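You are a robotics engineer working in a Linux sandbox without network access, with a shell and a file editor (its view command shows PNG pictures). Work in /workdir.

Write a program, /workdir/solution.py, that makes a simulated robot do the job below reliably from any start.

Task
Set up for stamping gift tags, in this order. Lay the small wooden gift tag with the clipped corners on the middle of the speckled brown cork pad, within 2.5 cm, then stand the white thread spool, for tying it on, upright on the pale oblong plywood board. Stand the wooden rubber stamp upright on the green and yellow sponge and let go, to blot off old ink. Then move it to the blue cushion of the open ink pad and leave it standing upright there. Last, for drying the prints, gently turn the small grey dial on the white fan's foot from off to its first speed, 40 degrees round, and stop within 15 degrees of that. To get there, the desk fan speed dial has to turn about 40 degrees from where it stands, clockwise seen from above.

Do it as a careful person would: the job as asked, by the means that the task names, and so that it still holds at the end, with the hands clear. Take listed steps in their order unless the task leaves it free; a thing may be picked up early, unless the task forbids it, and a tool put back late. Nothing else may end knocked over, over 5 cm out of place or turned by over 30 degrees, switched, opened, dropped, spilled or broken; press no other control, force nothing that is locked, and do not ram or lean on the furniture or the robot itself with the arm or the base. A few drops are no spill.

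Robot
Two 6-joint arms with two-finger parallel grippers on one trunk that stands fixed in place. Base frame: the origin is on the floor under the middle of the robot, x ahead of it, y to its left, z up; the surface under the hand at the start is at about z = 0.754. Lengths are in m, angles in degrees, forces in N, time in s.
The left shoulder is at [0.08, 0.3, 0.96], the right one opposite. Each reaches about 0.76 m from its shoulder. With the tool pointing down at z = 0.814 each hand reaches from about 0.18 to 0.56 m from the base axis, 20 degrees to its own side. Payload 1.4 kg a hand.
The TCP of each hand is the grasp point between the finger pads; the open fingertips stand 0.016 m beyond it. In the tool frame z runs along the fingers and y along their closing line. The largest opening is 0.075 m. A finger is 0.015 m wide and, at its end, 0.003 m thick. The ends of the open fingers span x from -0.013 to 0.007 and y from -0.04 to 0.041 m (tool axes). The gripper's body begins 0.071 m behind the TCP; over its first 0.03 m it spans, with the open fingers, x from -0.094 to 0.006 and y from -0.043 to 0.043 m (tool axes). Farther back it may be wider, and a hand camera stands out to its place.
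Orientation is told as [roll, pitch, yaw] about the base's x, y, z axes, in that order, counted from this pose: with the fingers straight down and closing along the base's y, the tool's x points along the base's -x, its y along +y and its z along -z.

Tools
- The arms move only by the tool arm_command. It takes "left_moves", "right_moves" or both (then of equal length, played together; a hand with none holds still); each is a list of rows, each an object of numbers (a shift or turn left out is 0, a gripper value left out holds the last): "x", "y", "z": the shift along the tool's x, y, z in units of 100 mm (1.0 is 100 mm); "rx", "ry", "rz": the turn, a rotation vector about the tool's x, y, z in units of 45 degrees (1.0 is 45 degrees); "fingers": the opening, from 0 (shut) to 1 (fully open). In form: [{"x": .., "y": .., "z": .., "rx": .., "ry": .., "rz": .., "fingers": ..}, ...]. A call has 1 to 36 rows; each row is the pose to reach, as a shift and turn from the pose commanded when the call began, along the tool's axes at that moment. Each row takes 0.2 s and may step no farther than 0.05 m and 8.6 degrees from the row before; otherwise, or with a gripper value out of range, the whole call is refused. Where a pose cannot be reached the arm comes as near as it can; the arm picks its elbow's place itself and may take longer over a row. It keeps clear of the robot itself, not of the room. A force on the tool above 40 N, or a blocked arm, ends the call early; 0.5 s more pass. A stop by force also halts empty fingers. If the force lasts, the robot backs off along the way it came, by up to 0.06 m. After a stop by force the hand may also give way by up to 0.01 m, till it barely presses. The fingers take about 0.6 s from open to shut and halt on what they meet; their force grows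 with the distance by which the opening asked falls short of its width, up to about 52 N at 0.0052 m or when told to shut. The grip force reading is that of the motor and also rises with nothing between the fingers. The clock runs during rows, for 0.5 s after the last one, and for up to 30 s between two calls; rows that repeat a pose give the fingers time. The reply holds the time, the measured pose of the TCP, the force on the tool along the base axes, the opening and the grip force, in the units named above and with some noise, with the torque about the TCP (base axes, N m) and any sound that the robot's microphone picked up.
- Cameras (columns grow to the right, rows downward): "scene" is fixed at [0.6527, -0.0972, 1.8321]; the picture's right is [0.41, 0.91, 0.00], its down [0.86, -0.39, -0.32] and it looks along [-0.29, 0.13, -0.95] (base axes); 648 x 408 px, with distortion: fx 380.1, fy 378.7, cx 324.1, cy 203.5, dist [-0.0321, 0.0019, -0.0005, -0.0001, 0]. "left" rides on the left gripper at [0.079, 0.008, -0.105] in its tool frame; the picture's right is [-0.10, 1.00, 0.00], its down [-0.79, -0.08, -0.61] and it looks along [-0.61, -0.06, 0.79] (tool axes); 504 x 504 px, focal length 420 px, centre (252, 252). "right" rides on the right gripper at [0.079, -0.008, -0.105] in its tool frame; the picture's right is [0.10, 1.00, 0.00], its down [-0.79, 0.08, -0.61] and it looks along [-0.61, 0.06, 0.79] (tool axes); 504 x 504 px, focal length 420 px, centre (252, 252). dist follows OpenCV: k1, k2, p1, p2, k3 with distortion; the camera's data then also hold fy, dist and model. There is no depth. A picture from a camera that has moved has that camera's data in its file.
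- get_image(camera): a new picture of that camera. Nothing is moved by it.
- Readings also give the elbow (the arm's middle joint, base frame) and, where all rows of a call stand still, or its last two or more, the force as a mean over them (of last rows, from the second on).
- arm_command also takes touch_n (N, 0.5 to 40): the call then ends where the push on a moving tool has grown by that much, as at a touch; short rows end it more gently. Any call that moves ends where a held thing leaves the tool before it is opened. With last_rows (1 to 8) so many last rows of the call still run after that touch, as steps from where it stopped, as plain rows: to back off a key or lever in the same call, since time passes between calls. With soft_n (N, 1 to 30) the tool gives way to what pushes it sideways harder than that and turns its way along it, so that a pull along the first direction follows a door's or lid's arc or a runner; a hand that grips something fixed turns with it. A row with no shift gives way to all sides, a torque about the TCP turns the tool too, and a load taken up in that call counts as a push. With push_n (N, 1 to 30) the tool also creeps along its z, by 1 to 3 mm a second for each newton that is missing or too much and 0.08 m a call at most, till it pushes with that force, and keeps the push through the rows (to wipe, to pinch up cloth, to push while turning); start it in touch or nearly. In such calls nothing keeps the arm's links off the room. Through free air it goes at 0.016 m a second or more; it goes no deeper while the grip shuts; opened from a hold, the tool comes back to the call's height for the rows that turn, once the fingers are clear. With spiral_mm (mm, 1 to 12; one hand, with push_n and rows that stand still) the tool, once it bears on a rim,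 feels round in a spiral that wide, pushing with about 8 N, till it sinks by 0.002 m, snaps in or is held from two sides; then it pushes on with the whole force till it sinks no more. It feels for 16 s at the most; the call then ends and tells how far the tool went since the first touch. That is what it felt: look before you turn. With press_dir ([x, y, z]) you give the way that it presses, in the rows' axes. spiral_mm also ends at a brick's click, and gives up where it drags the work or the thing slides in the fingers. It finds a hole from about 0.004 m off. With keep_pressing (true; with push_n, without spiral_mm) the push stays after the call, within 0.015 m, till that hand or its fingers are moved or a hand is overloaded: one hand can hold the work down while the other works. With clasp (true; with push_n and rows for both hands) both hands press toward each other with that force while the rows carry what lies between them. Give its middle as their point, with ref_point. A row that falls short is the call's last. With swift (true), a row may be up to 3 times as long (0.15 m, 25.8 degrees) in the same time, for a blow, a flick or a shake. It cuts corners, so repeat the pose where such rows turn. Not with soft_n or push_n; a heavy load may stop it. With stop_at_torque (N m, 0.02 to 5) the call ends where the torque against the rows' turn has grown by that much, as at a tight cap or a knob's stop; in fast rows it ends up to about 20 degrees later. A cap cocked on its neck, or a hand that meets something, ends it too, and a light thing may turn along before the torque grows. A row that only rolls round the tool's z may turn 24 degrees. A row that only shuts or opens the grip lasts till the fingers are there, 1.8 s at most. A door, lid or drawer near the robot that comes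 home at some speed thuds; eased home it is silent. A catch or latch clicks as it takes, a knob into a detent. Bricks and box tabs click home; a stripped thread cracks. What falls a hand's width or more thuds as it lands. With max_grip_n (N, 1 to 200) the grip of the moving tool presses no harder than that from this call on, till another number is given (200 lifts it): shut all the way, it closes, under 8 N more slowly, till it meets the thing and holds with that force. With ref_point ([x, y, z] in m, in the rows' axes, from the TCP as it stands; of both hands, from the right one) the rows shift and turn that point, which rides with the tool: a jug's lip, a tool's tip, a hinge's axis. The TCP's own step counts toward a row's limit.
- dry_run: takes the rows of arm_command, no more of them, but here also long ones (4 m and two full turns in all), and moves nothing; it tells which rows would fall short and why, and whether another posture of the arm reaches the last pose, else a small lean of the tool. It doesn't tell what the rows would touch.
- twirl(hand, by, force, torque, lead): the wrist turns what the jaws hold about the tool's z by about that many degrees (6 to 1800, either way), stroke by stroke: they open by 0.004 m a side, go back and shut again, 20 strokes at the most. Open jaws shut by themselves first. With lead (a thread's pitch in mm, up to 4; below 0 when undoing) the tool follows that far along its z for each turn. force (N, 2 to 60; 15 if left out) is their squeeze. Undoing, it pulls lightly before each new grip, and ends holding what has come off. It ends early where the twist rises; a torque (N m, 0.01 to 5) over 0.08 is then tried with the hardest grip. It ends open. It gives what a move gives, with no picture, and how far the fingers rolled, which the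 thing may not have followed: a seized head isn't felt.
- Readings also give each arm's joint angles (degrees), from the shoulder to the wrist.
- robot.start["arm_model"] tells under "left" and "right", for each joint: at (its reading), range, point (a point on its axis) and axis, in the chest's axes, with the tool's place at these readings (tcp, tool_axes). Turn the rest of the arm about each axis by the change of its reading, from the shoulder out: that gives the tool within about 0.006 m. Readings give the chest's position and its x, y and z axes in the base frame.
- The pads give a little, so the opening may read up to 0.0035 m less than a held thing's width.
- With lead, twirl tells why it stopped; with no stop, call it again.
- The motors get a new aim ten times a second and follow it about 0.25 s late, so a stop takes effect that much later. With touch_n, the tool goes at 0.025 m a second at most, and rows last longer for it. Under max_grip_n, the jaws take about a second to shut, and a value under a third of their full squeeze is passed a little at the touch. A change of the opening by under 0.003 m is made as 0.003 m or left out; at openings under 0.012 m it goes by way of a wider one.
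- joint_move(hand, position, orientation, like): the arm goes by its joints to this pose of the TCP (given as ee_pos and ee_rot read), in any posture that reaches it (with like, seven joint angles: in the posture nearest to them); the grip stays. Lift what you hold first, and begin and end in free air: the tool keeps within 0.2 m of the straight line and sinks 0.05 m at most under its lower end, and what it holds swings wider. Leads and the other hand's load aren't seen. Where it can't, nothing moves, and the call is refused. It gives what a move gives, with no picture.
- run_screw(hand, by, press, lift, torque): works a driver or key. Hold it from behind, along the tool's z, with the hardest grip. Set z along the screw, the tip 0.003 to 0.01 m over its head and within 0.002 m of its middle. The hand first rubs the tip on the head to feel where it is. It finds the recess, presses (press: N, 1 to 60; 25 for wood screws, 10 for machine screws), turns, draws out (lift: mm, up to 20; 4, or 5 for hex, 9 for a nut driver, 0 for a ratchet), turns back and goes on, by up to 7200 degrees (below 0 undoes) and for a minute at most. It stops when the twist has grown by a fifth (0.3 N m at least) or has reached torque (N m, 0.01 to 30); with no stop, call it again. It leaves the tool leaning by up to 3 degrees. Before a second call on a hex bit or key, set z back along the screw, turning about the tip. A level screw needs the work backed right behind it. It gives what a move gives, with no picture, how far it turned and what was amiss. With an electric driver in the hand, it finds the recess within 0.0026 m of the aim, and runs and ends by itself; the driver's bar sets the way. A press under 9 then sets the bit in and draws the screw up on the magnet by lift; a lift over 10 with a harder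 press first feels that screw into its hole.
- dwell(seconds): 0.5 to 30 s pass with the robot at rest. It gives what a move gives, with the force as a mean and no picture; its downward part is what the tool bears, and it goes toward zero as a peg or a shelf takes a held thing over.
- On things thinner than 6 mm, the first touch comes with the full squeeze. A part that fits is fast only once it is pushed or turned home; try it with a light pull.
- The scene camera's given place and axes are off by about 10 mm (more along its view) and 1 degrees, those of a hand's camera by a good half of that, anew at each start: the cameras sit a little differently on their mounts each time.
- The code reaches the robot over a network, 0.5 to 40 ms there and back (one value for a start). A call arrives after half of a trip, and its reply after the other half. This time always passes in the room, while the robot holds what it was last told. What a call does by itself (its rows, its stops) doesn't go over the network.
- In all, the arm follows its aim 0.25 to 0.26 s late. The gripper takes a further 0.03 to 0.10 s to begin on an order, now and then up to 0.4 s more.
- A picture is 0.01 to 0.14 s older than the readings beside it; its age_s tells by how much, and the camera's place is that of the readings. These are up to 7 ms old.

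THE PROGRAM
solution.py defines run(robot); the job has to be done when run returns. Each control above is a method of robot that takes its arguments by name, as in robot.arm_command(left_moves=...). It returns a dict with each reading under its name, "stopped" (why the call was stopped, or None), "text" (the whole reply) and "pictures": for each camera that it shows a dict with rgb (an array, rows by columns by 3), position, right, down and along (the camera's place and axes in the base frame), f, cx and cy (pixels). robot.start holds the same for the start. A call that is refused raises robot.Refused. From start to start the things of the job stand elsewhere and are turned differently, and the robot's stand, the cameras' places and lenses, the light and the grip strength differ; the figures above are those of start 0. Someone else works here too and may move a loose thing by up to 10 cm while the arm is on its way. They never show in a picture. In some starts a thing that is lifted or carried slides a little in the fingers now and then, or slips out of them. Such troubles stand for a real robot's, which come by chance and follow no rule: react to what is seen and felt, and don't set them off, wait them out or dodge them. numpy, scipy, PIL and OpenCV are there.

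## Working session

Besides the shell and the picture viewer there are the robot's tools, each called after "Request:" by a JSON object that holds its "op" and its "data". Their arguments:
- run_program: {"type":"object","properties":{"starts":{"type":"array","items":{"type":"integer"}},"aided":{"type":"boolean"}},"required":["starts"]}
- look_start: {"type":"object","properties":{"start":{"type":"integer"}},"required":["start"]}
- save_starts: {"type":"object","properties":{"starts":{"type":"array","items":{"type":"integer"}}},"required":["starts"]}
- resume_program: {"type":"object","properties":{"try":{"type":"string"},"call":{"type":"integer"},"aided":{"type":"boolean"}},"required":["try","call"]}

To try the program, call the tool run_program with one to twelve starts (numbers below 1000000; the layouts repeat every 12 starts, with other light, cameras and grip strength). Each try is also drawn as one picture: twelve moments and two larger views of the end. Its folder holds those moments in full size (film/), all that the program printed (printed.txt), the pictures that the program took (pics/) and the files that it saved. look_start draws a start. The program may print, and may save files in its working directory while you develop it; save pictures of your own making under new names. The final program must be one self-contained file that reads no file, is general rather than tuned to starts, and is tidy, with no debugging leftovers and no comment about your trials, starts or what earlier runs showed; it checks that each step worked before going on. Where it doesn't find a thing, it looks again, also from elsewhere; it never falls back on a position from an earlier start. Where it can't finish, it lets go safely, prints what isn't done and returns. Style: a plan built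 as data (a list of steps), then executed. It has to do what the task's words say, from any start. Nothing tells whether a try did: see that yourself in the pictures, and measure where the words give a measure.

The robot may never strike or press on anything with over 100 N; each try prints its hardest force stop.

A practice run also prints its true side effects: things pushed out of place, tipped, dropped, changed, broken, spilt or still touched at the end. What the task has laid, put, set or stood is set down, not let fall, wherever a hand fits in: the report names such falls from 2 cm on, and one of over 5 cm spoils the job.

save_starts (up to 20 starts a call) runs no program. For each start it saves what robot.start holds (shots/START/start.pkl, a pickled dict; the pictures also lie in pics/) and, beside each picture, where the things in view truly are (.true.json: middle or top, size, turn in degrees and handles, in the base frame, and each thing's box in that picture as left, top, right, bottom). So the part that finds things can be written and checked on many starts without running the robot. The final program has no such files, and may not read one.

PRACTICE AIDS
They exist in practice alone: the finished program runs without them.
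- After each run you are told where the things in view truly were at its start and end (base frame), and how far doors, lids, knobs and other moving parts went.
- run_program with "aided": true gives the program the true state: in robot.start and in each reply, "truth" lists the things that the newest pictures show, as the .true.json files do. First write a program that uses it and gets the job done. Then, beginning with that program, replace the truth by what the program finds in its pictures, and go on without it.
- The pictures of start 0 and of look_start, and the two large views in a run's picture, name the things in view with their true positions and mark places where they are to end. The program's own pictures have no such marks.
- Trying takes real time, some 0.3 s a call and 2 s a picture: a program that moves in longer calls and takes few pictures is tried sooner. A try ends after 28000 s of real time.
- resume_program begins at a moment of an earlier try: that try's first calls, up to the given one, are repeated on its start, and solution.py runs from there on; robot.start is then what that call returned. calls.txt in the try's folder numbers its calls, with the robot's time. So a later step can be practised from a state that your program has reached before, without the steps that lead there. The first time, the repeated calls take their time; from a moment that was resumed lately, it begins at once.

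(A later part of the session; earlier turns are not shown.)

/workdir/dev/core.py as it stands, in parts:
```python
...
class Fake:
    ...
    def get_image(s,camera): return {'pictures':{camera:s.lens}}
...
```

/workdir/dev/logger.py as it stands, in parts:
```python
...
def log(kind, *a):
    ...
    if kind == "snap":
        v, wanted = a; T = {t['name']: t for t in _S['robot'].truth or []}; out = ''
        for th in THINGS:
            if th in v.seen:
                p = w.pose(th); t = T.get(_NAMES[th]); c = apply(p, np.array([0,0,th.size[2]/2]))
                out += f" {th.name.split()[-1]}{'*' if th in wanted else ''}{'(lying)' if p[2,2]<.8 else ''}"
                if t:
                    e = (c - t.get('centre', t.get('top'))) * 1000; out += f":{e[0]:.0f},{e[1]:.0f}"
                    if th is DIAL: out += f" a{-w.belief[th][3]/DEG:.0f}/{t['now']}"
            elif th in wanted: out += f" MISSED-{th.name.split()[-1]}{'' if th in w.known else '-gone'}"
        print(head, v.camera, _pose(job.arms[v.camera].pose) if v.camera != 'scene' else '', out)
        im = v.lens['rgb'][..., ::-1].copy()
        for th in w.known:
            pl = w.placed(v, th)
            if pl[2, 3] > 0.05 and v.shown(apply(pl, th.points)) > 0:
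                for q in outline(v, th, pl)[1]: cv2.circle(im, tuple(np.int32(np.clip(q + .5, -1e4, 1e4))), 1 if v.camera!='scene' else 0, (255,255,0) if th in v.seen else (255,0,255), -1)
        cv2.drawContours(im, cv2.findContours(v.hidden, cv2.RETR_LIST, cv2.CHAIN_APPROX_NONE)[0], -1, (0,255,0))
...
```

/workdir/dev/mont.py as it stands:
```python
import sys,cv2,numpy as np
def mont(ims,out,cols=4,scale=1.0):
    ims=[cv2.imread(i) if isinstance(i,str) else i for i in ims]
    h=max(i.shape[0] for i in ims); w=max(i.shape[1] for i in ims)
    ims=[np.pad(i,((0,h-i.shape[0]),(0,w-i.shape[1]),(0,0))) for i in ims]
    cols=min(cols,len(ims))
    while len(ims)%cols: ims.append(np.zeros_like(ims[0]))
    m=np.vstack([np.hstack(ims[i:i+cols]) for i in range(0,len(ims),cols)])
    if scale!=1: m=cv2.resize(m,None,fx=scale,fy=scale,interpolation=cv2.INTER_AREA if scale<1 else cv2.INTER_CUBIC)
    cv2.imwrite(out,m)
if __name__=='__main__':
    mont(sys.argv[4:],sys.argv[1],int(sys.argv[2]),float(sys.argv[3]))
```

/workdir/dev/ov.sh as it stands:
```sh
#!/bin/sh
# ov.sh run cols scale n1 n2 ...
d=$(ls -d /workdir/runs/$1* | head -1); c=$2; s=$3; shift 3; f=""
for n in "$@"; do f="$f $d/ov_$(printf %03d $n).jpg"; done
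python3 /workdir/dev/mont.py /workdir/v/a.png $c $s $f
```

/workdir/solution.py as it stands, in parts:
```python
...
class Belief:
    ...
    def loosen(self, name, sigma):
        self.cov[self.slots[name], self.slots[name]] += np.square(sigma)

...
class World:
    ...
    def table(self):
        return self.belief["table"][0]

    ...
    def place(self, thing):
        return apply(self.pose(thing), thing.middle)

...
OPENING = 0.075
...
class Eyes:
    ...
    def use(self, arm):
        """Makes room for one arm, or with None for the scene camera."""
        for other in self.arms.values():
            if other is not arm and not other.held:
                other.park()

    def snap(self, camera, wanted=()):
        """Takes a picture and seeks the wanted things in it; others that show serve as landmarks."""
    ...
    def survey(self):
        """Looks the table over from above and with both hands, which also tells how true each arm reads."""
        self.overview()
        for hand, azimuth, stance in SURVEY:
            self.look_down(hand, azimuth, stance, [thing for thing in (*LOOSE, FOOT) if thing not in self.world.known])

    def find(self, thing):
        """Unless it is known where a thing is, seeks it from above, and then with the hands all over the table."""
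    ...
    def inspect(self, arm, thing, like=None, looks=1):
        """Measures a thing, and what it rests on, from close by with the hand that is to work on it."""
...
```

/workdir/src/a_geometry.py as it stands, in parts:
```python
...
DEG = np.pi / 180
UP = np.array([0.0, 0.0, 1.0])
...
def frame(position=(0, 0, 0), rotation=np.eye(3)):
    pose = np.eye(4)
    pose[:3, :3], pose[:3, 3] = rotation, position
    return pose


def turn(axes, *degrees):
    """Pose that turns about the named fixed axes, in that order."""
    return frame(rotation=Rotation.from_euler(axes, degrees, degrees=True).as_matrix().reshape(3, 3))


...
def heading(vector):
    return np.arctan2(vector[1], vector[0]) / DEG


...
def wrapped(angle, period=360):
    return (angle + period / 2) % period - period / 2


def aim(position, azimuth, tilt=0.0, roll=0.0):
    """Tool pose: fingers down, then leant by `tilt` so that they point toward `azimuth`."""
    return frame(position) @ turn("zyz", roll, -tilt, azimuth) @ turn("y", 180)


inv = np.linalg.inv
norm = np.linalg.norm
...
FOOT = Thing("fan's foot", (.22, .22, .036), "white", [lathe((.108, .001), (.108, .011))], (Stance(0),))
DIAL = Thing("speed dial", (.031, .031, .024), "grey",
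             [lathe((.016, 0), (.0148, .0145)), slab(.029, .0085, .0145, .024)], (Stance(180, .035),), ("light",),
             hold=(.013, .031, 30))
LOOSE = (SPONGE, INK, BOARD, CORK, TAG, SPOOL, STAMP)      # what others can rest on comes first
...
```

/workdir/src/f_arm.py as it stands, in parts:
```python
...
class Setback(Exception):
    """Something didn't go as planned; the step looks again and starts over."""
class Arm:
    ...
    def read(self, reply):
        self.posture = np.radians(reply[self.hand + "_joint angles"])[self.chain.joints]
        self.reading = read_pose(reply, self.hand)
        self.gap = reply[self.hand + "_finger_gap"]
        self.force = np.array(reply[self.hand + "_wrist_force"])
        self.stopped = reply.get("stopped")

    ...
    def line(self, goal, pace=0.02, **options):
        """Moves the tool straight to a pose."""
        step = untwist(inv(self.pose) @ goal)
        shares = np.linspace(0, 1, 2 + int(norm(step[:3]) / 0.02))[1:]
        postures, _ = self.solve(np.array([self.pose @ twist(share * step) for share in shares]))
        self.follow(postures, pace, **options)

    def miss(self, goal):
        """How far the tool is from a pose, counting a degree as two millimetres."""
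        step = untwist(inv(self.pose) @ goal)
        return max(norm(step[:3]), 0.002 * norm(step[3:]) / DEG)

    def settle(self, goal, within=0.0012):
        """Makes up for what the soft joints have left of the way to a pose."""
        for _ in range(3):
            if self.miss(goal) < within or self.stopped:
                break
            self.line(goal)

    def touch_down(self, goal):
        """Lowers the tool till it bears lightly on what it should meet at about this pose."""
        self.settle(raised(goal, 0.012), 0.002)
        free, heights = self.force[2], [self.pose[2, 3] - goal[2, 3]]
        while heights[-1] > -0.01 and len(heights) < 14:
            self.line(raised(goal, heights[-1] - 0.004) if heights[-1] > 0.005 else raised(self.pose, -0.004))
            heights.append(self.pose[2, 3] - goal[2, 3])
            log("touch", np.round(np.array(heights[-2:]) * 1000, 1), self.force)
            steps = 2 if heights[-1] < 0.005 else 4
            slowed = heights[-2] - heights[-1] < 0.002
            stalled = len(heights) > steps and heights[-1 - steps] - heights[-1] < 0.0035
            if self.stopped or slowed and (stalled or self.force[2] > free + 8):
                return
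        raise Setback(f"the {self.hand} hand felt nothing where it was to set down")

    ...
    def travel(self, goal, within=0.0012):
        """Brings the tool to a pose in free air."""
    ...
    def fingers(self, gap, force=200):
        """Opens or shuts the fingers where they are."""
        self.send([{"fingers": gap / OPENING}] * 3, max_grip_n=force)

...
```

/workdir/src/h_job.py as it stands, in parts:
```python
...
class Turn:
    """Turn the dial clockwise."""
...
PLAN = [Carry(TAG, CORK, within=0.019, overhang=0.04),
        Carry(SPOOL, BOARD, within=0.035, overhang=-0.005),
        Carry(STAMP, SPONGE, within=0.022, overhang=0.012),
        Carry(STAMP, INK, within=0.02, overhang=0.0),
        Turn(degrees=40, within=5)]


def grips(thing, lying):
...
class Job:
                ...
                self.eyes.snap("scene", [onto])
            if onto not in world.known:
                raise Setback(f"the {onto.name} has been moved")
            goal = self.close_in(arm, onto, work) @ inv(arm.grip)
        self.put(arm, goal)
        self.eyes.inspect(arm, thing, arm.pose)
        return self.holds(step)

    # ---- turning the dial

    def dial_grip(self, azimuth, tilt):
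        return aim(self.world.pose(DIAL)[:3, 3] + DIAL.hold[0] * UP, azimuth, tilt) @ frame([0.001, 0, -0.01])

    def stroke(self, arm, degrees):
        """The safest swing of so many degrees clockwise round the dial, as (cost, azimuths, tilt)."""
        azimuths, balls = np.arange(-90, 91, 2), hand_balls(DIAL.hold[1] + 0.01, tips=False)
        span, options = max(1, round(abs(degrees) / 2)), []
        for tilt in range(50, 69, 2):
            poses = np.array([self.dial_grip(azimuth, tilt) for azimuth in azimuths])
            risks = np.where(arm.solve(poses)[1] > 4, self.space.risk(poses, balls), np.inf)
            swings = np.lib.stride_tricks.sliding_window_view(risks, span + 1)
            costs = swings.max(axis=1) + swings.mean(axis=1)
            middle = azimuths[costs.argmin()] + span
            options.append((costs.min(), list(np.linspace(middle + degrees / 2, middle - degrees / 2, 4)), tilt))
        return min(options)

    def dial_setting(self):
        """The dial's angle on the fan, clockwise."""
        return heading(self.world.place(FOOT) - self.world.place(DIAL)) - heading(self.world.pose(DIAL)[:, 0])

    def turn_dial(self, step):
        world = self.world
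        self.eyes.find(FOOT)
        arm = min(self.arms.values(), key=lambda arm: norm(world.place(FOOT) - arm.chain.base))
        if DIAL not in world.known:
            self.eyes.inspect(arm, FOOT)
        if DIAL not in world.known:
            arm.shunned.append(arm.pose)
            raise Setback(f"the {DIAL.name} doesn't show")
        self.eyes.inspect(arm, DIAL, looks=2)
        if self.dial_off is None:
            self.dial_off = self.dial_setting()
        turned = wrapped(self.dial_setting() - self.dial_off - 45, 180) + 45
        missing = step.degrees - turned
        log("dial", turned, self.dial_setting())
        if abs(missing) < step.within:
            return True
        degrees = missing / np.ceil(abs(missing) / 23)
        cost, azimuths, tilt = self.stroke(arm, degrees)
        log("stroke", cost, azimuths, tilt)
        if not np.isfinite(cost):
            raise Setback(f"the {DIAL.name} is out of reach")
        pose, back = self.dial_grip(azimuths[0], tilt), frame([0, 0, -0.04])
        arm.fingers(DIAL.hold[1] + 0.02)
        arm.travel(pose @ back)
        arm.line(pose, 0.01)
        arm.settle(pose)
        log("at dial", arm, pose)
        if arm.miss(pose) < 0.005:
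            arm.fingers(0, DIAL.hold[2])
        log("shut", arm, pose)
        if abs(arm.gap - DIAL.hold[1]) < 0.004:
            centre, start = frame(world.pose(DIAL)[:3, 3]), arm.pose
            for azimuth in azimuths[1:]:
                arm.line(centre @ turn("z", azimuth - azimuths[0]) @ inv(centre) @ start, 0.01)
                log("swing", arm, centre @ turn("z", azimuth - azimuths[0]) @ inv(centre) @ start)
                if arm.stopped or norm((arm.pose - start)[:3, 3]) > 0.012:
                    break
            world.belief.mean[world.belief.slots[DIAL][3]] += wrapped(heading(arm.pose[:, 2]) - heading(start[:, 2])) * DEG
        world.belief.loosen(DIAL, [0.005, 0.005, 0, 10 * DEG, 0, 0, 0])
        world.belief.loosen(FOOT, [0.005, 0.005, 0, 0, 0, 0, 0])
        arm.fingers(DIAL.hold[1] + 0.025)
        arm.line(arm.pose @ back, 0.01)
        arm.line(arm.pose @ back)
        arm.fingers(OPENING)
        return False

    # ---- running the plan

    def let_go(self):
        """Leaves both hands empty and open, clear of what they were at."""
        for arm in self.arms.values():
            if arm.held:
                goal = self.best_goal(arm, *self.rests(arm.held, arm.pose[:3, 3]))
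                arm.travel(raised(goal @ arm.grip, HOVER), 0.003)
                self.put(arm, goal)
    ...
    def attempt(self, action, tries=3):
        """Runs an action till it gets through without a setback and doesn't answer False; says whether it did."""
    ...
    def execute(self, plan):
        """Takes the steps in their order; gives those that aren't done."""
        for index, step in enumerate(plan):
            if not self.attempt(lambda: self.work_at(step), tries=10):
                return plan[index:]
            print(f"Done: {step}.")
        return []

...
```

View /workdir/v/a.png

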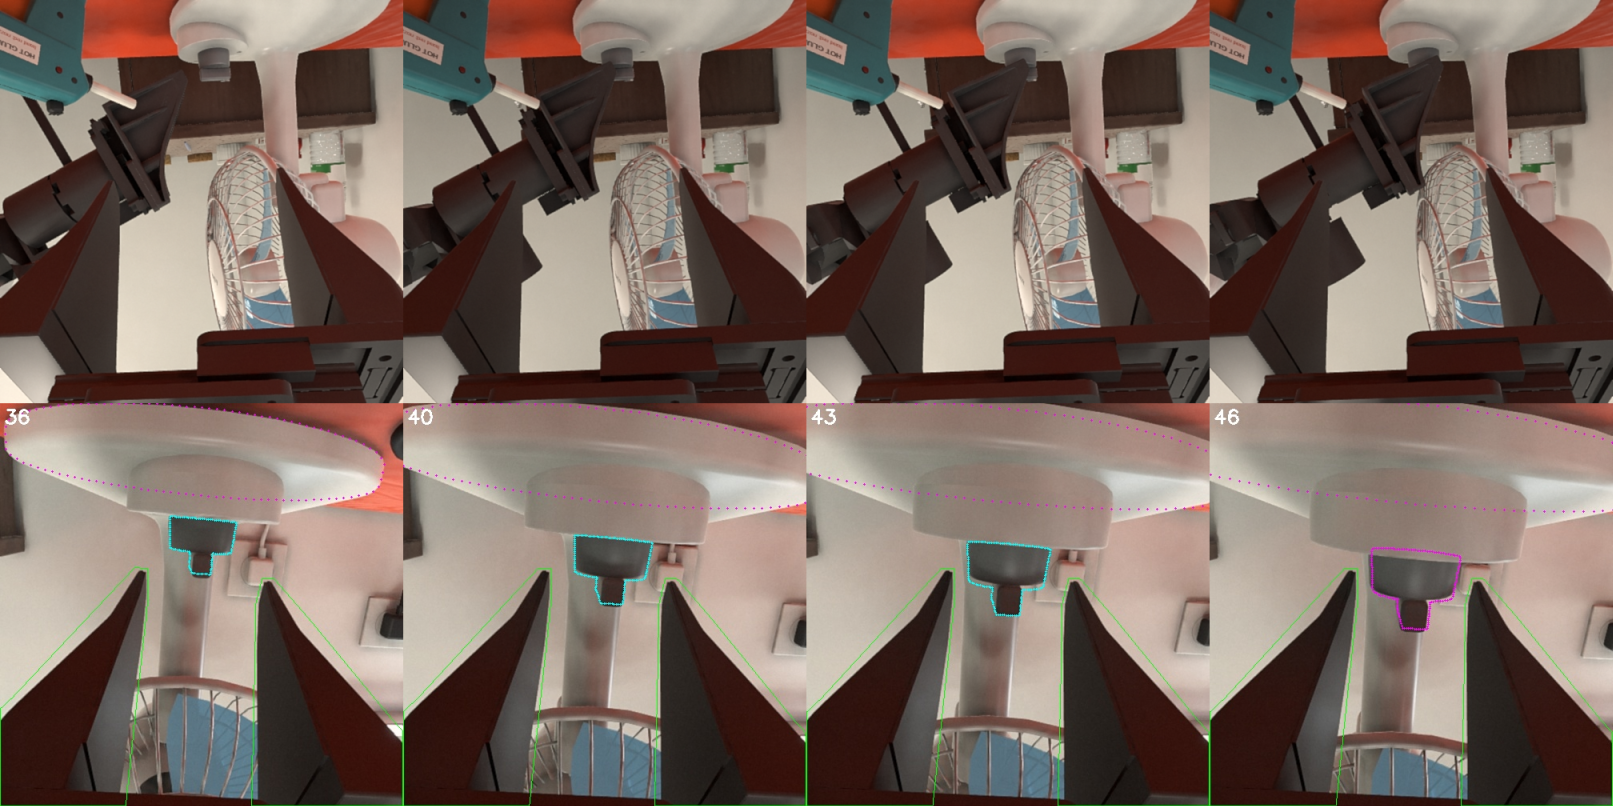

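```bash
cd /workdir && python3 - <<'EOF'
import re
p='src/h_job.py'; s=open(p).read()
a=s.index("    # ---- turning the dial"); b=s.index("    # ---- running the plan")
new='''    # ---- turning the dial

    def dial_grip(self, swing, back=0.0):
        """Tool pose that takes the dial from the front: flat enough to pass under the cage, yet clear of the table."""
        dial = self.world.pose(DIAL)[:3, 3]
        azimuth = heading(self.world.place(FOOT) - dial) + swing
        return aim(dial + DIAL.hold[0] * UP, azimuth, DIAL_TILT) @ frame([0.001, 0, -0.01 - back])

    def dial_setting(self):
        """The dial's angle on the fan, clockwise."""
        return heading(self.world.place(FOOT) - self.world.place(DIAL)) - heading(self.world.pose(DIAL)[:, 0])

    def stroke(self, arm, degrees):
        """Takes the dial, swings the hand clockwise round it, lets go and backs off. Gives how far it swung."""
        world, (_, width, force) = self.world, DIAL.hold
        arm.glide(self.dial_grip(degrees / 2, 0.03), 0.002)
        if DIAL not in self.eyes.snap(arm.hand, [DIAL]).seen:
            raise Setback(f"the {DIAL.name} doesn't show between the fingers")
        pose = self.dial_grip(degrees / 2)
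        arm.glide(pose)
        log("at dial", arm, pose)
        if arm.miss(pose) > 0.005:
            raise Setback(f"the hand was held up short of the {DIAL.name}")
        arm.fingers(width - 0.006, force)
        log("shut", arm, pose)
        if abs(arm.gap - width) > 0.004:
            raise Setback(f"the fingers didn't close on the {DIAL.name}")
        centre, start = frame(world.pose(DIAL)[:3, 3]), arm.pose
        arm.glide(centre @ turn("z", -degrees) @ inv(centre) @ start, 0.003)
        log("swing", arm, centre @ turn("z", -degrees) @ inv(centre) @ start)
        swung = wrapped(heading(start[:, 2]) - heading(arm.pose[:, 2]))
        world.belief.mean[world.belief.slots[DIAL][3]] -= swung * DEG
        world.belief.loosen(DIAL, [0.003, 0.003, 0, 5 * DEG, 0, 0, 0])
        world.belief.loosen(FOOT, [0.003, 0.003, 0, 0, 0, 0, 0])
        arm.fingers(DIAL_OPENING)
        arm.line(arm.pose @ frame([0, 0, -0.03]), 0.01)
        return swung

    def turn_dial(self, step):
        """Reads the dial from above and turns it by what is missing; says whether it already stood right."""
        world = self.world
        self.eyes.find(FOOT)
        arm = min(self.arms.values(), key=lambda arm: norm(world.place(FOOT) - arm.chain.base))
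        if DIAL not in world.known:
            self.eyes.inspect(arm, FOOT)
        if DIAL not in world.known:
            arm.shunned.append(arm.pose)
            raise Setback(f"the {DIAL.name} doesn't show")
        self.eyes.inspect(arm, DIAL, self.dial_grip(10), looks=2)
        if self.dial_off is None:
            self.dial_off = self.dial_setting()
        missing = step.degrees - wrapped(self.dial_setting() - self.dial_off - 45, 180) - 45
        log("dial", missing, self.dial_setting())
        if abs(missing) < step.within:
            return True
        arm.fingers(DIAL_OPENING)
        front = self.dial_grip(DIAL_SWING / 2, 0.1)
        arm.travel(front, 0.003)
        try:
            for left in range(int(np.ceil(abs(missing) / DIAL_SWING)), 0, -1):
                missing -= self.stroke(arm, np.clip(missing / left, -DIAL_SWING - 2, DIAL_SWING + 2))
        finally:
            arm.fingers(DIAL_OPENING)
            arm.line(arm.pose @ frame([0, 0, -0.03]), 0.01)
            arm.line(front)
            arm.fingers(OPENING)
        return False

'''
s=s[:a]+new+s[b:]
s=s.replace('''        Turn(degrees=40, within=5)]
''','''        Turn(degrees=40, within=5)]
DIAL_TILT, DIAL_SWING, DIAL_OPENING = 66, 14, 0.045
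''')
open(p,'w').write(s)
p='src/a_geometry.py'; s=open(p).read()
s=s.replace("hold=(.013, .031, 30))","hold=(.0145, .031, 30))")
open(p,'w').write(s)
p='src/f_arm.py'; s=open(p).read()
s=s.replace('''    def touch_down(self, goal):''','''    def glide(self, goal, within=0.0012):
        """Moves the tool slowly and straight to a pose."""
        self.line(goal, 0.01)
        self.settle(goal, within)

    def touch_down(self, goal):''')
open(p,'w').write(s)
EOF
cat > dev/exp2.py <<'EOF'

def run(robot):
    job = Job(robot); log("job", job)
    job.attempt(job.eyes.survey)
    print(job.execute(PLAN[-1:]))
    job.attempt(job.let_go)
    job.attempt(lambda: job.eyes.use(None))
EOF
python3 - <<'EOF'
p='/workdir/dev/logger.py'; s=open(p).read()
s=s.replace('''out += f" a{-w.belief[th][3]/DEG:.0f}/{t['now']}"''','''out += f" a{-w.belief[th][3]/DEG:.0f}/{t['now']} true{t['centre']} fan{T.get('desk fan',{}).get('centre')}"''')
open(p,'w').write(s)
EOF
cat src/[a-h]_*.py dev/exp2.py dev/logger.py > solution.py; python3 -c "import solution"
```

```text
(no output)
```

Request:
{"op": "run_program", "data": {"starts": [1,5,10], "aided": true}}

```text
start 1: the program ran to its end; ended at 269 s after 184 calls; force stops 0; side effects: none; picture: runs/015_start1/film.png
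truly, at the start (base frame, m): plywood gift tag middle [0.417, 0.131, 0.762], turned -90.0 degrees; cork pad middle [0.436, 0.242, 0.769], turned 4.0 degrees; thread spool middle [0.216, 0.165, 0.781], turned 107.0 degrees; plywood base board middle [0.638, 0.303, 0.764], turned 102.0 degrees; rubber stamp middle [0.4, -0.272, 0.799], turned -131.0 degrees; sponge middle [0.318, -0.083, 0.776]; ink top [0.64, 0.158, 0.774], turned 163.0 degrees; desk fan speed dial middle [0.665, -0.18, 0.807], turned to 0.0 degrees (shut 0.0, open 120.0); rough wood block middle [0.512, 0.478, 0.782], turned -77.0 degrees; glue gun switch middle [0.535, -0.069, 0.862], slid to 0.0 (shut 0.0, open 0.008); hot glue gun middle [0.515, -0.054, 0.81], turned 142.0 degrees; ink pad middle [0.63, 0.123, 0.768], turned 163.0 degrees; desk fan vanes middle [0.693, -0.18, 1.025], turned to 0.0 degrees (shut 0.0, open 180.0); desk fan middle [0.735, -0.18, 0.959], turned -90.0 degrees; marker pen middle [0.745, 0.29, 0.769], turned -104.0 degrees; art brush middle [0.68, -0.56, 0.865], turned -80.0 degrees
truly, at the end (base frame, m): plywood gift tag middle [0.417, 0.131, 0.762], turned -90.0 degrees; cork pad middle [0.436, 0.242, 0.769], turned 4.0 degrees; thread spool middle [0.216, 0.165, 0.781], turned 107.0 degrees; plywood base board middle [0.638, 0.303, 0.764], turned 102.0 degrees; rubber stamp middle [0.4, -0.272, 0.799], turned -131.0 degrees; sponge middle [0.318, -0.083, 0.776]; ink top [0.64, 0.158, 0.774], turned 163.0 degrees; desk fan speed dial middle [0.666, -0.182, 0.807], turned to 44.8 degrees (shut 0.0, open 120.0); rough wood block middle [0.512, 0.478, 0.782], turned -77.0 degrees; ice-cream stick middle [0.519, 0.455, 0.806], turned -65.0 degrees; art brush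 middle [0.68, -0.56, 0.865], turned -80.0 degrees; chequered paper vanes middle [0.53, 0.865, 0.769], its own corners [[0.421, 0.916, 0.765], [0.479, 0.756, 0.764], [0.536, 0.862, 0.765], [0.581, 0.974, 0.764]], 79% lying open
truly, parts that move: desk fan speed dial turns from 0 (shut) to 120 (open) degrees: 0 at the start, 0 to 46 on the way, 44.8 at the end; glue gun switch slides from 0 (shut) to 8 (open) mm: 0 at the start, 0 to 0 on the way, 0 at the end; desk fan vanes turns from 0 (shut) to 180 (open) degrees: 0 at the start, -0.1 to 47047.4 on the way, 47047.4 at the end; glue gun trigger slides from 0 (shut) to 12 (open) mm: -0 at the start, -0 to -0 on the way, -0 at the end
Setback: the hand was held up short of the speed dial.
Setback: the speed dial doesn't show between the fingers.
Setback: the hand was held up short of the speed dial.
Setback: the hand was held up short of the speed dial.
Done: turn the speed dial by 40 degrees.

start 5: the program ran to its end; ended at 116 s after 72 calls; force stops 0; side effects: none; picture: runs/015_start5/film.png
truly, at the start (base frame, m): plywood gift tag middle [0.431, 0.083, 0.762], turned -90.0 degrees; cork pad middle [0.43, 0.283, 0.769], turned -136.0 degrees; thread spool middle [0.337, 0.231, 0.781], turned 71.0 degrees; plywood base board middle [0.578, 0.261, 0.764], turned 112.0 degrees; rubber stamp middle [0.36, -0.231, 0.799], turned -174.0 degrees; sponge middle [0.296, 0.009, 0.776]; ink top [0.552, 0.057, 0.774], turned -2.0 degrees; desk fan speed dial middle [0.665, -0.23, 0.807], turned to 0.0 degrees (shut 0.0, open 120.0); ice-cream stick middle [0.519, 0.405, 0.806], turned -65.0 degrees; drawing pin middle [0.516, 0.44, 0.81], turned -70.0 degrees; rough wood block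 middle [0.512, 0.428, 0.782], turned -77.0 degrees; hot glue gun middle [0.515, -0.104, 0.81], turned 142.0 degrees; glue gun trigger middle [0.521, -0.108, 0.799], slid to -0.0 (shut 0.0, open 0.012); ink pad middle [0.553, 0.093, 0.768], turned -2.0 degrees; desk fan vanes middle [0.693, -0.23, 1.025], turned to 0.0 degrees (shut 0.0, open 180.0); desk fan middle [0.735, -0.23, 0.959], turned -90.0 degrees
truly, at the end (base frame, m): plywood gift tag middle [0.431, 0.083, 0.762], turned -90.0 degrees; cork pad middle [0.43, 0.283, 0.769], turned -136.0 degrees; thread spool middle [0.337, 0.231, 0.781], turned 71.0 degrees; plywood base board middle [0.578, 0.261, 0.764], turned 112.0 degrees; rubber stamp middle [0.36, -0.231, 0.799], turned -174.0 degrees; sponge middle [0.296, 0.009, 0.776]; ink top [0.552, 0.057, 0.774], turned -2.0 degrees; desk fan speed dial middle [0.665, -0.23, 0.807], turned to 38.1 degrees (shut 0.0, open 120.0); rough wood block middle [0.512, 0.428, 0.782], turned -77.0 degrees; ice-cream stick middle [0.519, 0.405, 0.806], turned -65.0 degrees; chequered paper vanes middle [0.53, 0.815, 0.769], its own corners [[0.421, 0.866, 0.765], [0.479, 0.706, 0.764], [0.536, 0.812, 0.765], [0.581, 0.924, 0.764]], 79% lying open; chequered pinwheel hub middle [0.53, 0.815, 0.763], turned to 0.0 degrees (shut 0.0, open 360.0)
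truly, parts that move: desk fan speed dial turns from 0 (shut) to 120 (open) degrees: 0 at the start, 0 to 38.1 on the way, 38.1 at the end; glue gun trigger slides from 0 (shut) to 12 (open) mm: -0 at the start, -0 to -0 on the way, -0 at the end; desk fan vanes turns from 0 (shut) to 180 (open) degrees: 0 at the start, 0 to 0 on the way, 0 at the end; chequered pinwheel hub turns from 0 (shut) to 360 (open) degrees: 0 at the start, 0 to 0 on the way, 0 at the end; glue gun switch slides from 0 (shut) to 8 (open) mm: 0 at the start, 0 to 0 on the way, 0 at the end
Done: turn the speed dial by 40 degrees.

start 10: the program ran to its end; ended at 189 s after 121 calls; force stops 0; side effects: none; picture: runs/015_start10/film.png
truly, at the start (base frame, m): plywood gift tag middle [0.507, 0.093, 0.762], turned -90.0 degrees; cork pad middle [0.478, 0.26, 0.769], turned 125.0 degrees; thread spool middle [0.28, 0.125, 0.781], turned 34.0 degrees; plywood base board middle [0.662, 0.262, 0.764], turned 160.0 degrees; rubber stamp middle [0.338, -0.194, 0.799], turned 85.0 degrees; sponge middle [0.307, -0.036, 0.776]; ink top [0.754, 0.079, 0.778], turned 71.0 degrees; desk fan speed dial middle [0.715, -0.23, 0.807], turned to 0.0 degrees (shut 0.0, open 120.0); rough wood block middle [0.562, 0.428, 0.782], turned -77.0 degrees; hot glue gun middle [0.563, -0.089, 0.81], turned 162.0 degrees; glue gun trigger middle [0.569, -0.091, 0.799], slid to -0.0 (shut 0.0, open 0.012); desk fan vanes middle [0.743, -0.23, 1.025], turned to 0.0 degrees (shut 0.0, open 180.0); desk fan middle [0.785, -0.23, 0.959], turned -90.0 degrees; ink pad middle [0.72, 0.09, 0.772], turned 71.0 degrees; marker pen middle [0.795, 0.24, 0.769], turned -104.0 degrees
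truly, at the end (base frame, m): plywood gift tag middle [0.507, 0.093, 0.762], turned -90.0 degrees; cork pad middle [0.478, 0.26, 0.769], turned 125.0 degrees; thread spool middle [0.28, 0.125, 0.781], turned 34.0 degrees; plywood base board middle [0.662, 0.262, 0.764], turned 160.0 degrees; rubber stamp middle [0.338, -0.194, 0.799], turned 85.0 degrees; sponge middle [0.307, -0.036, 0.776]; ink top [0.754, 0.079, 0.778], turned 71.0 degrees; desk fan speed dial middle [0.715, -0.23, 0.807], turned to 35.1 degrees (shut 0.0, open 120.0); rough wood block middle [0.562, 0.428, 0.782], turned -77.0 degrees; ice-cream stick middle [0.569, 0.405, 0.806], turned -65.0 degrees; chequered paper vanes middle [0.58, 0.815, 0.769], its own corners [[0.471, 0.866, 0.765], [0.529, 0.706, 0.764], [0.586, 0.812, 0.765], [0.631, 0.924, 0.764]], 79% lying open
truly, parts that move: desk fan speed dial turns from 0 (shut) to 120 (open) degrees: 0 at the start, 0 to 35.1 on the way, 35.1 at the end; glue gun trigger slides from 0 (shut) to 12 (open) mm: -0 at the start, -0 to -0 on the way, -0 at the end; desk fan vanes turns from 0 (shut) to 180 (open) degrees: 0 at the start, 0 to 0 on the way, -0 at the end; glue gun switch slides from 0 (shut) to 8 (open) mm: 0 at the start, 0 to 0 on the way, 0 at the end
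Setback: the speed dial doesn't show between the fingers.
Setback: the speed dial doesn't show between the fingers.
Setback: the hand was held up short of the speed dial.
Done: turn the speed dial by 40 degrees.
```

```bash
cd /workdir && for s in 1 10 5; do echo == $s; tail -n +10 runs/015_start$s/trace.txt | cut -c1-190; done
```

```text
== 1
[24 9s] right (0.506,-0.160,0.904 az-11 t40)  foot*:-10,-13 dial*:-5,-12 a7/0.0 true[0.665, -0.18, 0.807] fan[0.735, -0.18, 0.959]
[27 10s] right (0.555,-0.195,0.891 az0 t40)  foot*:-11,-14 dial*:-6,-12 a6/0.0 true[0.665, -0.18, 0.807] fan[0.735, -0.18, 0.959]
[30 10s] right (0.533,-0.270,0.913 az30 t40)  foot*:-9,-12 dial*:-6,-10 a4/0.0 true[0.665, -0.18, 0.807] fan[0.735, -0.18, 0.959]
[30 10s] dial 40.0 2.5973644287739392
[39 10s] right (0.624,-0.193,0.820 az5 t65)  dial*:-7,-10 a3/0.0 true[0.665, -0.18, 0.807] fan[0.735, -0.18, 0.959]
[43 11s] at dial (0.649,-0.191,0.813 az5 t66) err [3.7 0.2 5.8] 1.3deg f [-8.   1.1  4.9] gap 0.0449
Setback: the hand was held up short of the speed dial.
[50 11s] right (0.555,-0.193,0.897 az0 t40)  foot*:-9,-11 dial*:-7,-10 a3/0.0 true[0.665, -0.18, 0.807] fan[0.735, -0.18, 0.959]
[53 12s] right (0.530,-0.269,0.916 az31 t40)  foot*:-9,-11 dial*:-6,-9 a2/0.0 true[0.665, -0.18, 0.807] fan[0.735, -0.18, 0.959]
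[53 12s] dial 41.356179416774324 1.2411850119996244
[61 12s] right (0.622,-0.193,0.826 az6 t66)  MISSED-dial
Setback: the speed dial doesn't show between the fingers.
[68 13s] right (0.556,-0.210,0.895 az11 t40)  foot*:-8,-11 dial*:-6,-10 a2/0.0 true[0.665, -0.18, 0.807] fan[0.735, -0.18, 0.959]
[70 13s] right (0.538,-0.154,0.941 az-20 t30)  foot*:-9,-11 dial*:-7,-10 a2/0.0 true[0.665, -0.18, 0.807] fan[0.735, -0.18, 0.959]
[70 13s] dial 41.33864758418164 1.2587168445923005
[76 14s] right (0.621,-0.194,0.823 az6 t65)  dial*:-7,-10 a2/0.0 true[0.665, -0.18, 0.807] fan[0.735, -0.18, 0.959]
[80 14s] at dial (0.649,-0.191,0.814 az6 t66) err [ 4.3 -0.3  5.3] 1.4deg f [-7.6  1.1  3.7] gap 0.0449
Setback: the hand was held up short of the speed dial.
[87 14s] right (0.555,-0.212,0.895 az10 t40)  foot*:-8,-11 dial*:-7,-10 a2/0.0 true[0.665, -0.181, 0.807] fan[0.735, -0.18, 0.959]
[89 15s] right (0.536,-0.154,0.943 az-19 t30)  foot*:-8,-12 dial*:-7,-10 a2/0.0 true[0.665, -0.181, 0.807] fan[0.735, -0.18, 0.959]
[89 15s] dial 41.58039750626716 1.016966922506781
[97 16s] right (0.621,-0.195,0.822 az6 t65)  dial*:-7,-9 a1/0.0 true[0.665, -0.181, 0.807] fan[0.735, -0.18, 0.959]
[101 16s] at dial (0.648,-0.191,0.814 az6 t66) err [ 2.6 -0.7  5.4] 1.2deg f [-10.   -1.4   5.4] gap 0.045
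Setback: the hand was held up short of the speed dial.
[109 16s] right (0.555,-0.211,0.899 az10 t40)  foot*:-8,-11 dial*:-7,-10 a1/0.0 true[0.665, -0.181, 0.807] fan[0.735, -0.18, 0.959]
[112 17s] right (0.536,-0.153,0.942 az-20 t30)  foot*:-8,-12 dial*:-7,-10 a1/0.0 true[0.665, -0.181, 0.807] fan[0.735, -0.18, 0.959]
[112 17s] dial 41.83973027047804 0.7576341582958972
[118 18s] right (0.622,-0.195,0.825 az7 t66)  dial*:-7,-10 a1/0.0 true[0.665, -0.181, 0.807] fan[0.735, -0.18, 0.959]
[122 18s] at dial (0.649,-0.192,0.814 az6 t66) err [ 0.7 -0.9  1.2] 0.4deg f [-8.2 -0.2  3.2] gap 0.045
[123 18s] shut (0.649,-0.192,0.814 az6 t66) err [ 0.8 -0.2  0.4] 0.2deg f [-6.8 -1.   3.2] gap 0.0296
[124 18s] swing (0.650,-0.190,0.815 az-8 t66) err [-0.6  0.1  0.4] 1.2deg f [-8.7 -2.4  4.3] gap 0.0296
[128 18s] right (0.621,-0.194,0.826 az6 t66)  dial*:-6,-11 a13/12.7 true[0.665, -0.181, 0.807] fan[0.736, -0.18, 0.959]
[132 18s] at dial (0.649,-0.193,0.814 az7 t66) err [ 1.6 -0.6  1. ] 0.8deg f [-6.4 -0.9  4.8] gap 0.0446
[133 18s] shut (0.649,-0.193,0.814 az7 t66) err [-3.3 -0.1 -9.9] 1.7deg f [-6.3 -1.4  3.1] gap 0.0313
[134 18s] swing (0.646,-0.190,0.804 az-7 t64) err [-0.8 -1.2  0.7] 1.0deg f [-5.8 -1.8  2.3] gap 0.0313
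[141 18s] right (0.625,-0.197,0.832 az8 t67)  dial*:-12,-9 a21/25.4 true[0.666, -0.182, 0.807] fan[0.736, -0.181, 0.959]
[145 18s] at dial (0.644,-0.192,0.814 az7 t66) err [-0.4  0.4 -0.9] 0.2deg f [-1.7 -1.1  0.7] gap 0.0452
[146 18s] shut (0.644,-0.192,0.814 az7 t66) err [-0.1  1.4 -0.1] 0.2deg f [-2.1 -1.8  1.9] gap 0.0296
[147 18s] swing (0.645,-0.188,0.814 az-9 t66) err [-1.4 -0.   0.6] 0.9deg f [-4.4 -2.2  1.6] gap 0.0296
[156 19s] right (0.550,-0.212,0.894 az10 t40)  foot*:-8,-11 dial*:-8,-11 a37/40.0 true[0.666, -0.182, 0.807] fan[0.736, -0.181, 0.959]
[159 19s] right (0.536,-0.153,0.943 az-20 t30)  foot*:-8,-12 dial*:-8,-11 a37/40.0 true[0.666, -0.182, 0.807] fan[0.736, -0.181, 0.959]
[159 20s] dial 5.6224033599280006 36.974961068845936
[165 20s] right (0.621,-0.195,0.826 az2 t65)  dial*:-8,-10 a36/40.0 true[0.666, -0.182, 0.807] fan[0.736, -0.181, 0.959]
[169 20s] at dial (0.648,-0.192,0.815 az2 t66) err [ 1.1 -0.5 -0.3] 0.2deg f [-1.3 -0.3 -0.2] gap 0.0447
[170 20s] shut (0.648,-0.192,0.815 az2 t66) err [ 0.8 -1.7 -1.1] 0.5deg f [-1.7  0.5  1.4] gap 0.0302
[172 20s] swing (0.649,-0.193,0.814 az-4 t66) err [-0.5  0.4 -0.2] 0.3deg f [-4.7 -1.   1.4] gap 0.0302
[181 21s] right (0.555,-0.214,0.897 az10 t40)  foot*:-7,-11 dial*:-7,-11 a42/44.8 true[0.666, -0.182, 0.807] fan[0.736, -0.181, 0.959]
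[183 22s] right (0.538,-0.156,0.944 az-20 t30)  foot*:-8,-12 dial*:-7,-11 a42/44.8 true[0.666, -0.182, 0.807] fan[0.736, -0.181, 0.959]
[183 22s] dial 0.753515074337713 41.84384935443623
Done: turn the speed dial by 40 degrees.
[]
== 10
[23 9s] right (0.565,-0.177,0.905 az-13 t39)  foot*:0,5 dial*:5,4 a-1/0.0 true[0.715, -0.23, 0.807] fan[0.785, -0.23, 0.959]
[26 9s] right (0.576,-0.194,0.912 az-14 t40)  foot*:-0,4 dial*:5,3 a-0/0.0 true[0.715, -0.23, 0.807] fan[0.785, -0.23, 0.959]
[29 10s] right (0.585,-0.298,0.912 az26 t40)  foot*:-1,13 dial*:4,13 a-3/0.0 true[0.715, -0.23, 0.807] fan[0.785, -0.23, 0.959]
[29 10s] dial 40.0 -3.0484397316670173
[35 10s] right (0.683,-0.220,0.822 az6 t66)  MISSED-dial
Setback: the speed dial doesn't show between the fingers.
[42 11s] right (0.616,-0.213,0.891 az-3 t41)  foot*:-0,12 dial*:3,11 a-1/0.0 true[0.715, -0.23, 0.807] fan[0.785, -0.23, 0.959]
[45 12s] right (0.587,-0.292,0.913 az27 t40)  foot*:0,12 dial*:3,11 a-2/0.0 true[0.715, -0.23, 0.807] fan[0.785, -0.23, 0.959]
[45 12s] dial 38.00624111392551 -1.0546808455925345
[51 12s] right (0.681,-0.223,0.822 az7 t66)  MISSED-dial
Setback: the speed dial doesn't show between the fingers.
[58 13s] right (0.613,-0.216,0.893 az-3 t40)  foot*:0,12 dial*:3,11 a-1/0.0 true[0.715, -0.23, 0.807] fan[0.785, -0.23, 0.959]
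[61 13s] right (0.585,-0.290,0.914 az27 t40)  foot*:1,12 dial*:3,11 a-2/0.0 true[0.715, -0.23, 0.807] fan[0.785, -0.23, 0.959]
[61 13s] dial 37.50641411810847 -0.5548538497754767
[67 14s] right (0.682,-0.223,0.821 az7 t65)  dial*:3,11 a-1/0.0 true[0.715, -0.23, 0.807] fan[0.785, -0.23, 0.959]
[69 14s] at dial (0.708,-0.220,0.814 az7 t66) err [ 0.5  0.1 -0.2] 0.3deg f [-3.6 -0.3  1.6] gap 0.0449
[70 14s] shut (0.708,-0.220,0.814 az7 t66) err [ 0.6 -0.2 -0.4] 0.3deg f [-3.5 -0.6  2.3] gap 0.0299
[71 14s] swing (0.709,-0.218,0.813 az-5 t66) err [-0.4 -0.2  0.1] 0.8deg f [-4.5 -0.3  1.5] gap 0.0299
[76 14s] right (0.680,-0.224,0.827 az8 t66)  dial*:2,9 a12/12.0 true[0.715, -0.23, 0.807] fan[0.785, -0.23, 0.959]
[80 14s] at dial (0.708,-0.223,0.814 az10 t66) err [-2.3 -0.6 -8.7] 1.3deg f [-5.4  0.8  3.1] gap 0.0449
Setback: the hand was held up short of the speed dial.
[87 14s] right (0.617,-0.253,0.896 az17 t40)  foot*:1,11 dial*:2,9 a11/11.9 true[0.715, -0.23, 0.807] fan[0.785, -0.23, 0.959]
[89 15s] right (0.615,-0.202,0.895 az-13 t40)  foot*:1,11 dial*:2,10 a11/11.9 true[0.715, -0.23, 0.807] fan[0.785, -0.23, 0.959]
[89 15s] dial 24.723035476728455 12.228524791604519
[95 16s] right (0.680,-0.227,0.824 az7 t66)  dial*:2,10 a11/11.9 true[0.715, -0.23, 0.807] fan[0.785, -0.23, 0.959]
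[97 16s] at dial (0.708,-0.221,0.815 az7 t66) err [0.1 0.3 0.4] 0.3deg f [-4.4 -1.6  1.6] gap 0.0449
[98 16s] shut (0.708,-0.221,0.815 az7 t66) err [-0.3  0.9 -0.9] 0.3deg f [-5.5 -1.4  1.8] gap 0.0303
[99 16s] swing (0.707,-0.218,0.814 az-6 t66) err [-0.4 -0.3  0.4] 0.5deg f [-2.9 -0.9  1.5] gap 0.0303
[104 16s] right (0.679,-0.224,0.827 az7 t66)  dial*:3,8 a21/23.3 true[0.715, -0.23, 0.807] fan[0.785, -0.23, 0.959]
[107 16s] at dial (0.708,-0.223,0.815 az9 t66) err [-0.1 -0.  -1.1] 0.3deg f [-4.1  0.3  1.2] gap 0.0452
[108 16s] shut (0.708,-0.223,0.815 az9 t66) err [ 0.1 -0.1 -0.9] 0.3deg f [-5.5 -0.2  1.1] gap 0.0299
[109 16s] swing (0.708,-0.221,0.814 az-4 t66) err [-0.6  0.9  0.3] 1.1deg f [-5.2 -0.2  1.6] gap 0.0299
[118 17s] right (0.619,-0.255,0.898 az17 t40)  foot*:1,12 dial*:2,10 a32/35.1 true[0.715, -0.23, 0.807] fan[0.785, -0.23, 0.959]
[120 17s] right (0.614,-0.200,0.896 az-13 t40)  foot*:2,11 dial*:3,10 a32/35.1 true[0.715, -0.23, 0.807] fan[0.785, -0.23, 0.959]
[120 17s] dial 3.630087913322825 33.321472355010165
Done: turn the speed dial by 40 degrees.
[]
== 5
[24 9s] right (0.523,-0.215,0.904 az-3 t40)  foot*:11,10 dial*:15,9 a1/0.0 true[0.665, -0.23, 0.807] fan[0.735, -0.23, 0.959]
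[28 10s] right (0.579,-0.237,0.892 az7 t40)  foot*:11,11 dial*:16,10 a0/0.0 true[0.665, -0.23, 0.807] fan[0.735, -0.23, 0.959]
[30 10s] right (0.567,-0.314,0.909 az38 t40)  foot*:13,14 dial*:16,13 a-0/0.0 true[0.665, -0.23, 0.807] fan[0.735, -0.23, 0.959]
[30 10s] dial 40.0 0.4054518158060744
[35 11s] right (0.643,-0.222,0.821 az8 t66)  dial*:16,13 a0/0.0 true[0.665, -0.23, 0.807] fan[0.735, -0.23, 0.959]
[36 11s] at dial (0.671,-0.218,0.813 az8 t66) err [0.7 0.1 1. ] 0.5deg f [-4.9 -1.4  2.1] gap 0.0451
[37 11s] shut (0.671,-0.218,0.813 az8 t66) err [ 0.4 -0.1 -0. ] 0.4deg f [-5.4 -1.8  1.7] gap 0.03
[38 11s] swing (0.672,-0.216,0.813 az-6 t66) err [-0.5 -0.3  0.2] 0.3deg f [-4.  -1.9  2.5] gap 0.03
[43 11s] right (0.645,-0.222,0.825 az8 t66)  dial*:16,10 a12/13.2 true[0.665, -0.23, 0.807] fan[0.735, -0.23, 0.959]
[47 11s] at dial (0.671,-0.222,0.813 az10 t66) err [ 0.1 -0.2  0.2] 0.2deg f [-6.4 -0.9  1.5] gap 0.0451
[48 11s] shut (0.671,-0.222,0.813 az10 t66) err [0.3 0.6 0. ] 0.4deg f [-4.4  0.   2.6] gap 0.03
[49 11s] swing (0.672,-0.219,0.813 az-3 t66) err [-0.6  0.4  0.3] 0.5deg f [-7.2 -1.4  2.6] gap 0.03
[54 11s] right (0.643,-0.226,0.823 az10 t66)  dial*:16,10 a24/25.8 true[0.665, -0.23, 0.807] fan[0.735, -0.23, 0.959]
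[58 11s] at dial (0.672,-0.221,0.813 az10 t66) err [ 0.3 -0.3 -1.2] 0.2deg f [-3.1 -0.8  1.6] gap 0.0451
[59 11s] shut (0.672,-0.221,0.813 az10 t66) err [ 0.4  0.5 -1. ] 0.3deg f [-1.8  0.7  0.9] gap 0.0296
[60 11s] swing (0.672,-0.219,0.812 az-3 t66) err [-0.7  0.4  0.2] 1.1deg f [-3.1 -1.   0.3] gap 0.0296
[69 12s] right (0.578,-0.235,0.892 az8 t40)  foot*:14,11 dial*:16,10 a38/38.1 true[0.665, -0.23, 0.807] fan[0.735, -0.23, 0.959]
[71 12s] right (0.567,-0.315,0.916 az37 t40)  foot*:14,14 dial*:16,12 a37/38.1 true[0.665, -0.23, 0.807] fan[0.735, -0.23, 0.959]
[71 12s] dial 1.5585430384277714 38.8469087773783
Done: turn the speed dial by 40 degrees.
[]
```

```bash
cd /workdir && cat > dev/exp3.py <<'EOF'

def run(robot):
    global DIAL_TILT
    job = Job(robot); log("job", job); w = job.world; arm = job.arms["right"]
    job.eyes.survey()
    job.eyes.inspect(arm, FOOT); job.eyes.inspect(arm, DIAL, job.dial_grip(10), looks=2)
    arm.fingers(0.045)
    arm.travel(job.dial_grip(3, 0.1), 0.003)
    def fan():
        robot.get_image(camera="scene")
        return [t.get('centre') for t in robot.truth if t['name'] in ('desk fan', 'desk fan speed dial', 'desk fan vanes')]
    for tilt, az, gap in ((66, 0, .045), (66, 7, .045), (66, -7, .045), (66, 7, .06), (69, 7, .045)):
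        DIAL_TILT = tilt
        arm.fingers(gap)
        arm.glide(job.dial_grip(az, 0.035), 0.002)
        job.eyes.snap("right", [DIAL])
        print("[] config", tilt, az, gap, fan())
        goal = job.dial_grip(az)
        for ahead in (-0.008, -0.004, 0, 0.004, 0.008):
            pose = frame([ahead, 0, 0]) @ goal
            arm.line(pose, 0.01); arm.line(pose, 0.01)
            log("at", arm, goal); f = fan(); print("[]     ", ahead, f)
        arm.line(arm.pose @ frame([0, 0, -0.035]), 0.01)
EOF
cat src/[a-h]_*.py dev/exp3.py dev/logger.py > solution.py; python3 -c "import solution"; sh dev/ov.sh 015_start1 4 0.8 39 61 76 141; cp v/a.png v/b.png;  sh dev/ov.sh 015_start10 4 0.8 35 51 67 104; python3 dev/mont.py v/c.png 1 1 v/a.png v/b.png
```

```text
(no output)
```

Request:
{"op": "run_program", "data": {"starts": [1], "aided": true}}

```text
start 1: the program ran to its end; ended at 150 s after 140 calls; force stops 0; side effects: none; picture: runs/016_start1/film.png
truly, at the start (base frame, m): plywood gift tag middle [0.417, 0.131, 0.762], turned -90.0 degrees; cork pad middle [0.436, 0.242, 0.769], turned 4.0 degrees; thread spool middle [0.216, 0.165, 0.781], turned 107.0 degrees; plywood base board middle [0.638, 0.303, 0.764], turned 102.0 degrees; rubber stamp middle [0.4, -0.272, 0.799], turned -131.0 degrees; sponge middle [0.318, -0.083, 0.776]; ink top [0.64, 0.158, 0.774], turned 163.0 degrees; desk fan speed dial middle [0.665, -0.18, 0.807], turned to 0.0 degrees (shut 0.0, open 120.0); rough wood block middle [0.512, 0.478, 0.782], turned -77.0 degrees; glue gun switch middle [0.535, -0.069, 0.862], slid to 0.0 (shut 0.0, open 0.008); hot glue gun middle [0.515, -0.054, 0.81], turned 142.0 degrees; ink pad middle [0.63, 0.123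, 0.768], turned 163.0 degrees; desk fan vanes middle [0.693, -0.18, 1.025], turned to 0.0 degrees (shut 0.0, open 180.0); desk fan middle [0.735, -0.18, 0.959], turned -90.0 degrees; marker pen middle [0.745, 0.29, 0.769], turned -104.0 degrees; art brush middle [0.68, -0.56, 0.865], turned -80.0 degrees
truly, at the end (base frame, m): plywood gift tag middle [0.417, 0.131, 0.762], turned -90.0 degrees; cork pad middle [0.436, 0.242, 0.769], turned 4.0 degrees; thread spool middle [0.216, 0.165, 0.781], turned 107.0 degrees; plywood base board middle [0.638, 0.303, 0.764], turned 102.0 degrees; sponge middle [0.318, -0.083, 0.776]; ink top [0.64, 0.158, 0.774], turned 163.0 degrees; desk fan speed dial middle [0.666, -0.18, 0.807], turned to 0.0 degrees (shut 0.0, open 120.0); desk fan middle [0.736, -0.18, 0.959], turned -90.0 degrees; glue gun switch middle [0.535, -0.069, 0.862], slid to 0.0 (shut 0.0, open 0.008); hot glue gun middle [0.515, -0.054, 0.81], turned 142.0 degrees; desk fan vanes middle [0.694, -0.18, 1.025], turned to -0.0 degrees (shut 0.0, open 180.0); desk fan cord middle [0.885, -0.089, 0.772]; glue gun cord middle [0.787, 0.062, 0.776]; rough wood block middle [0.512, 0.478, 0.782], turned -77.0 degrees; ice-cream stick middle [0.519, 0.455, 0.806], turned -65.0 degrees; ink pad middle [0.63, 0.123, 0.768], turned 163.0 degrees
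truly, parts that move: desk fan speed dial turns from 0 (shut) to 120 (open) degrees: 0 at the start, 0 to 0 on the way, 0 at the end; glue gun switch slides from 0 (shut) to 8 (open) mm: 0 at the start, 0 to 0 on the way, 0 at the end; desk fan vanes turns from 0 (shut) to 180 (open) degrees: 0 at the start, 0 to 0 on the way, -0 at the end; glue gun trigger slides from 0 (shut) to 12 (open) mm: -0 at the start, -0 to -0 on the way, -0 at the end
```

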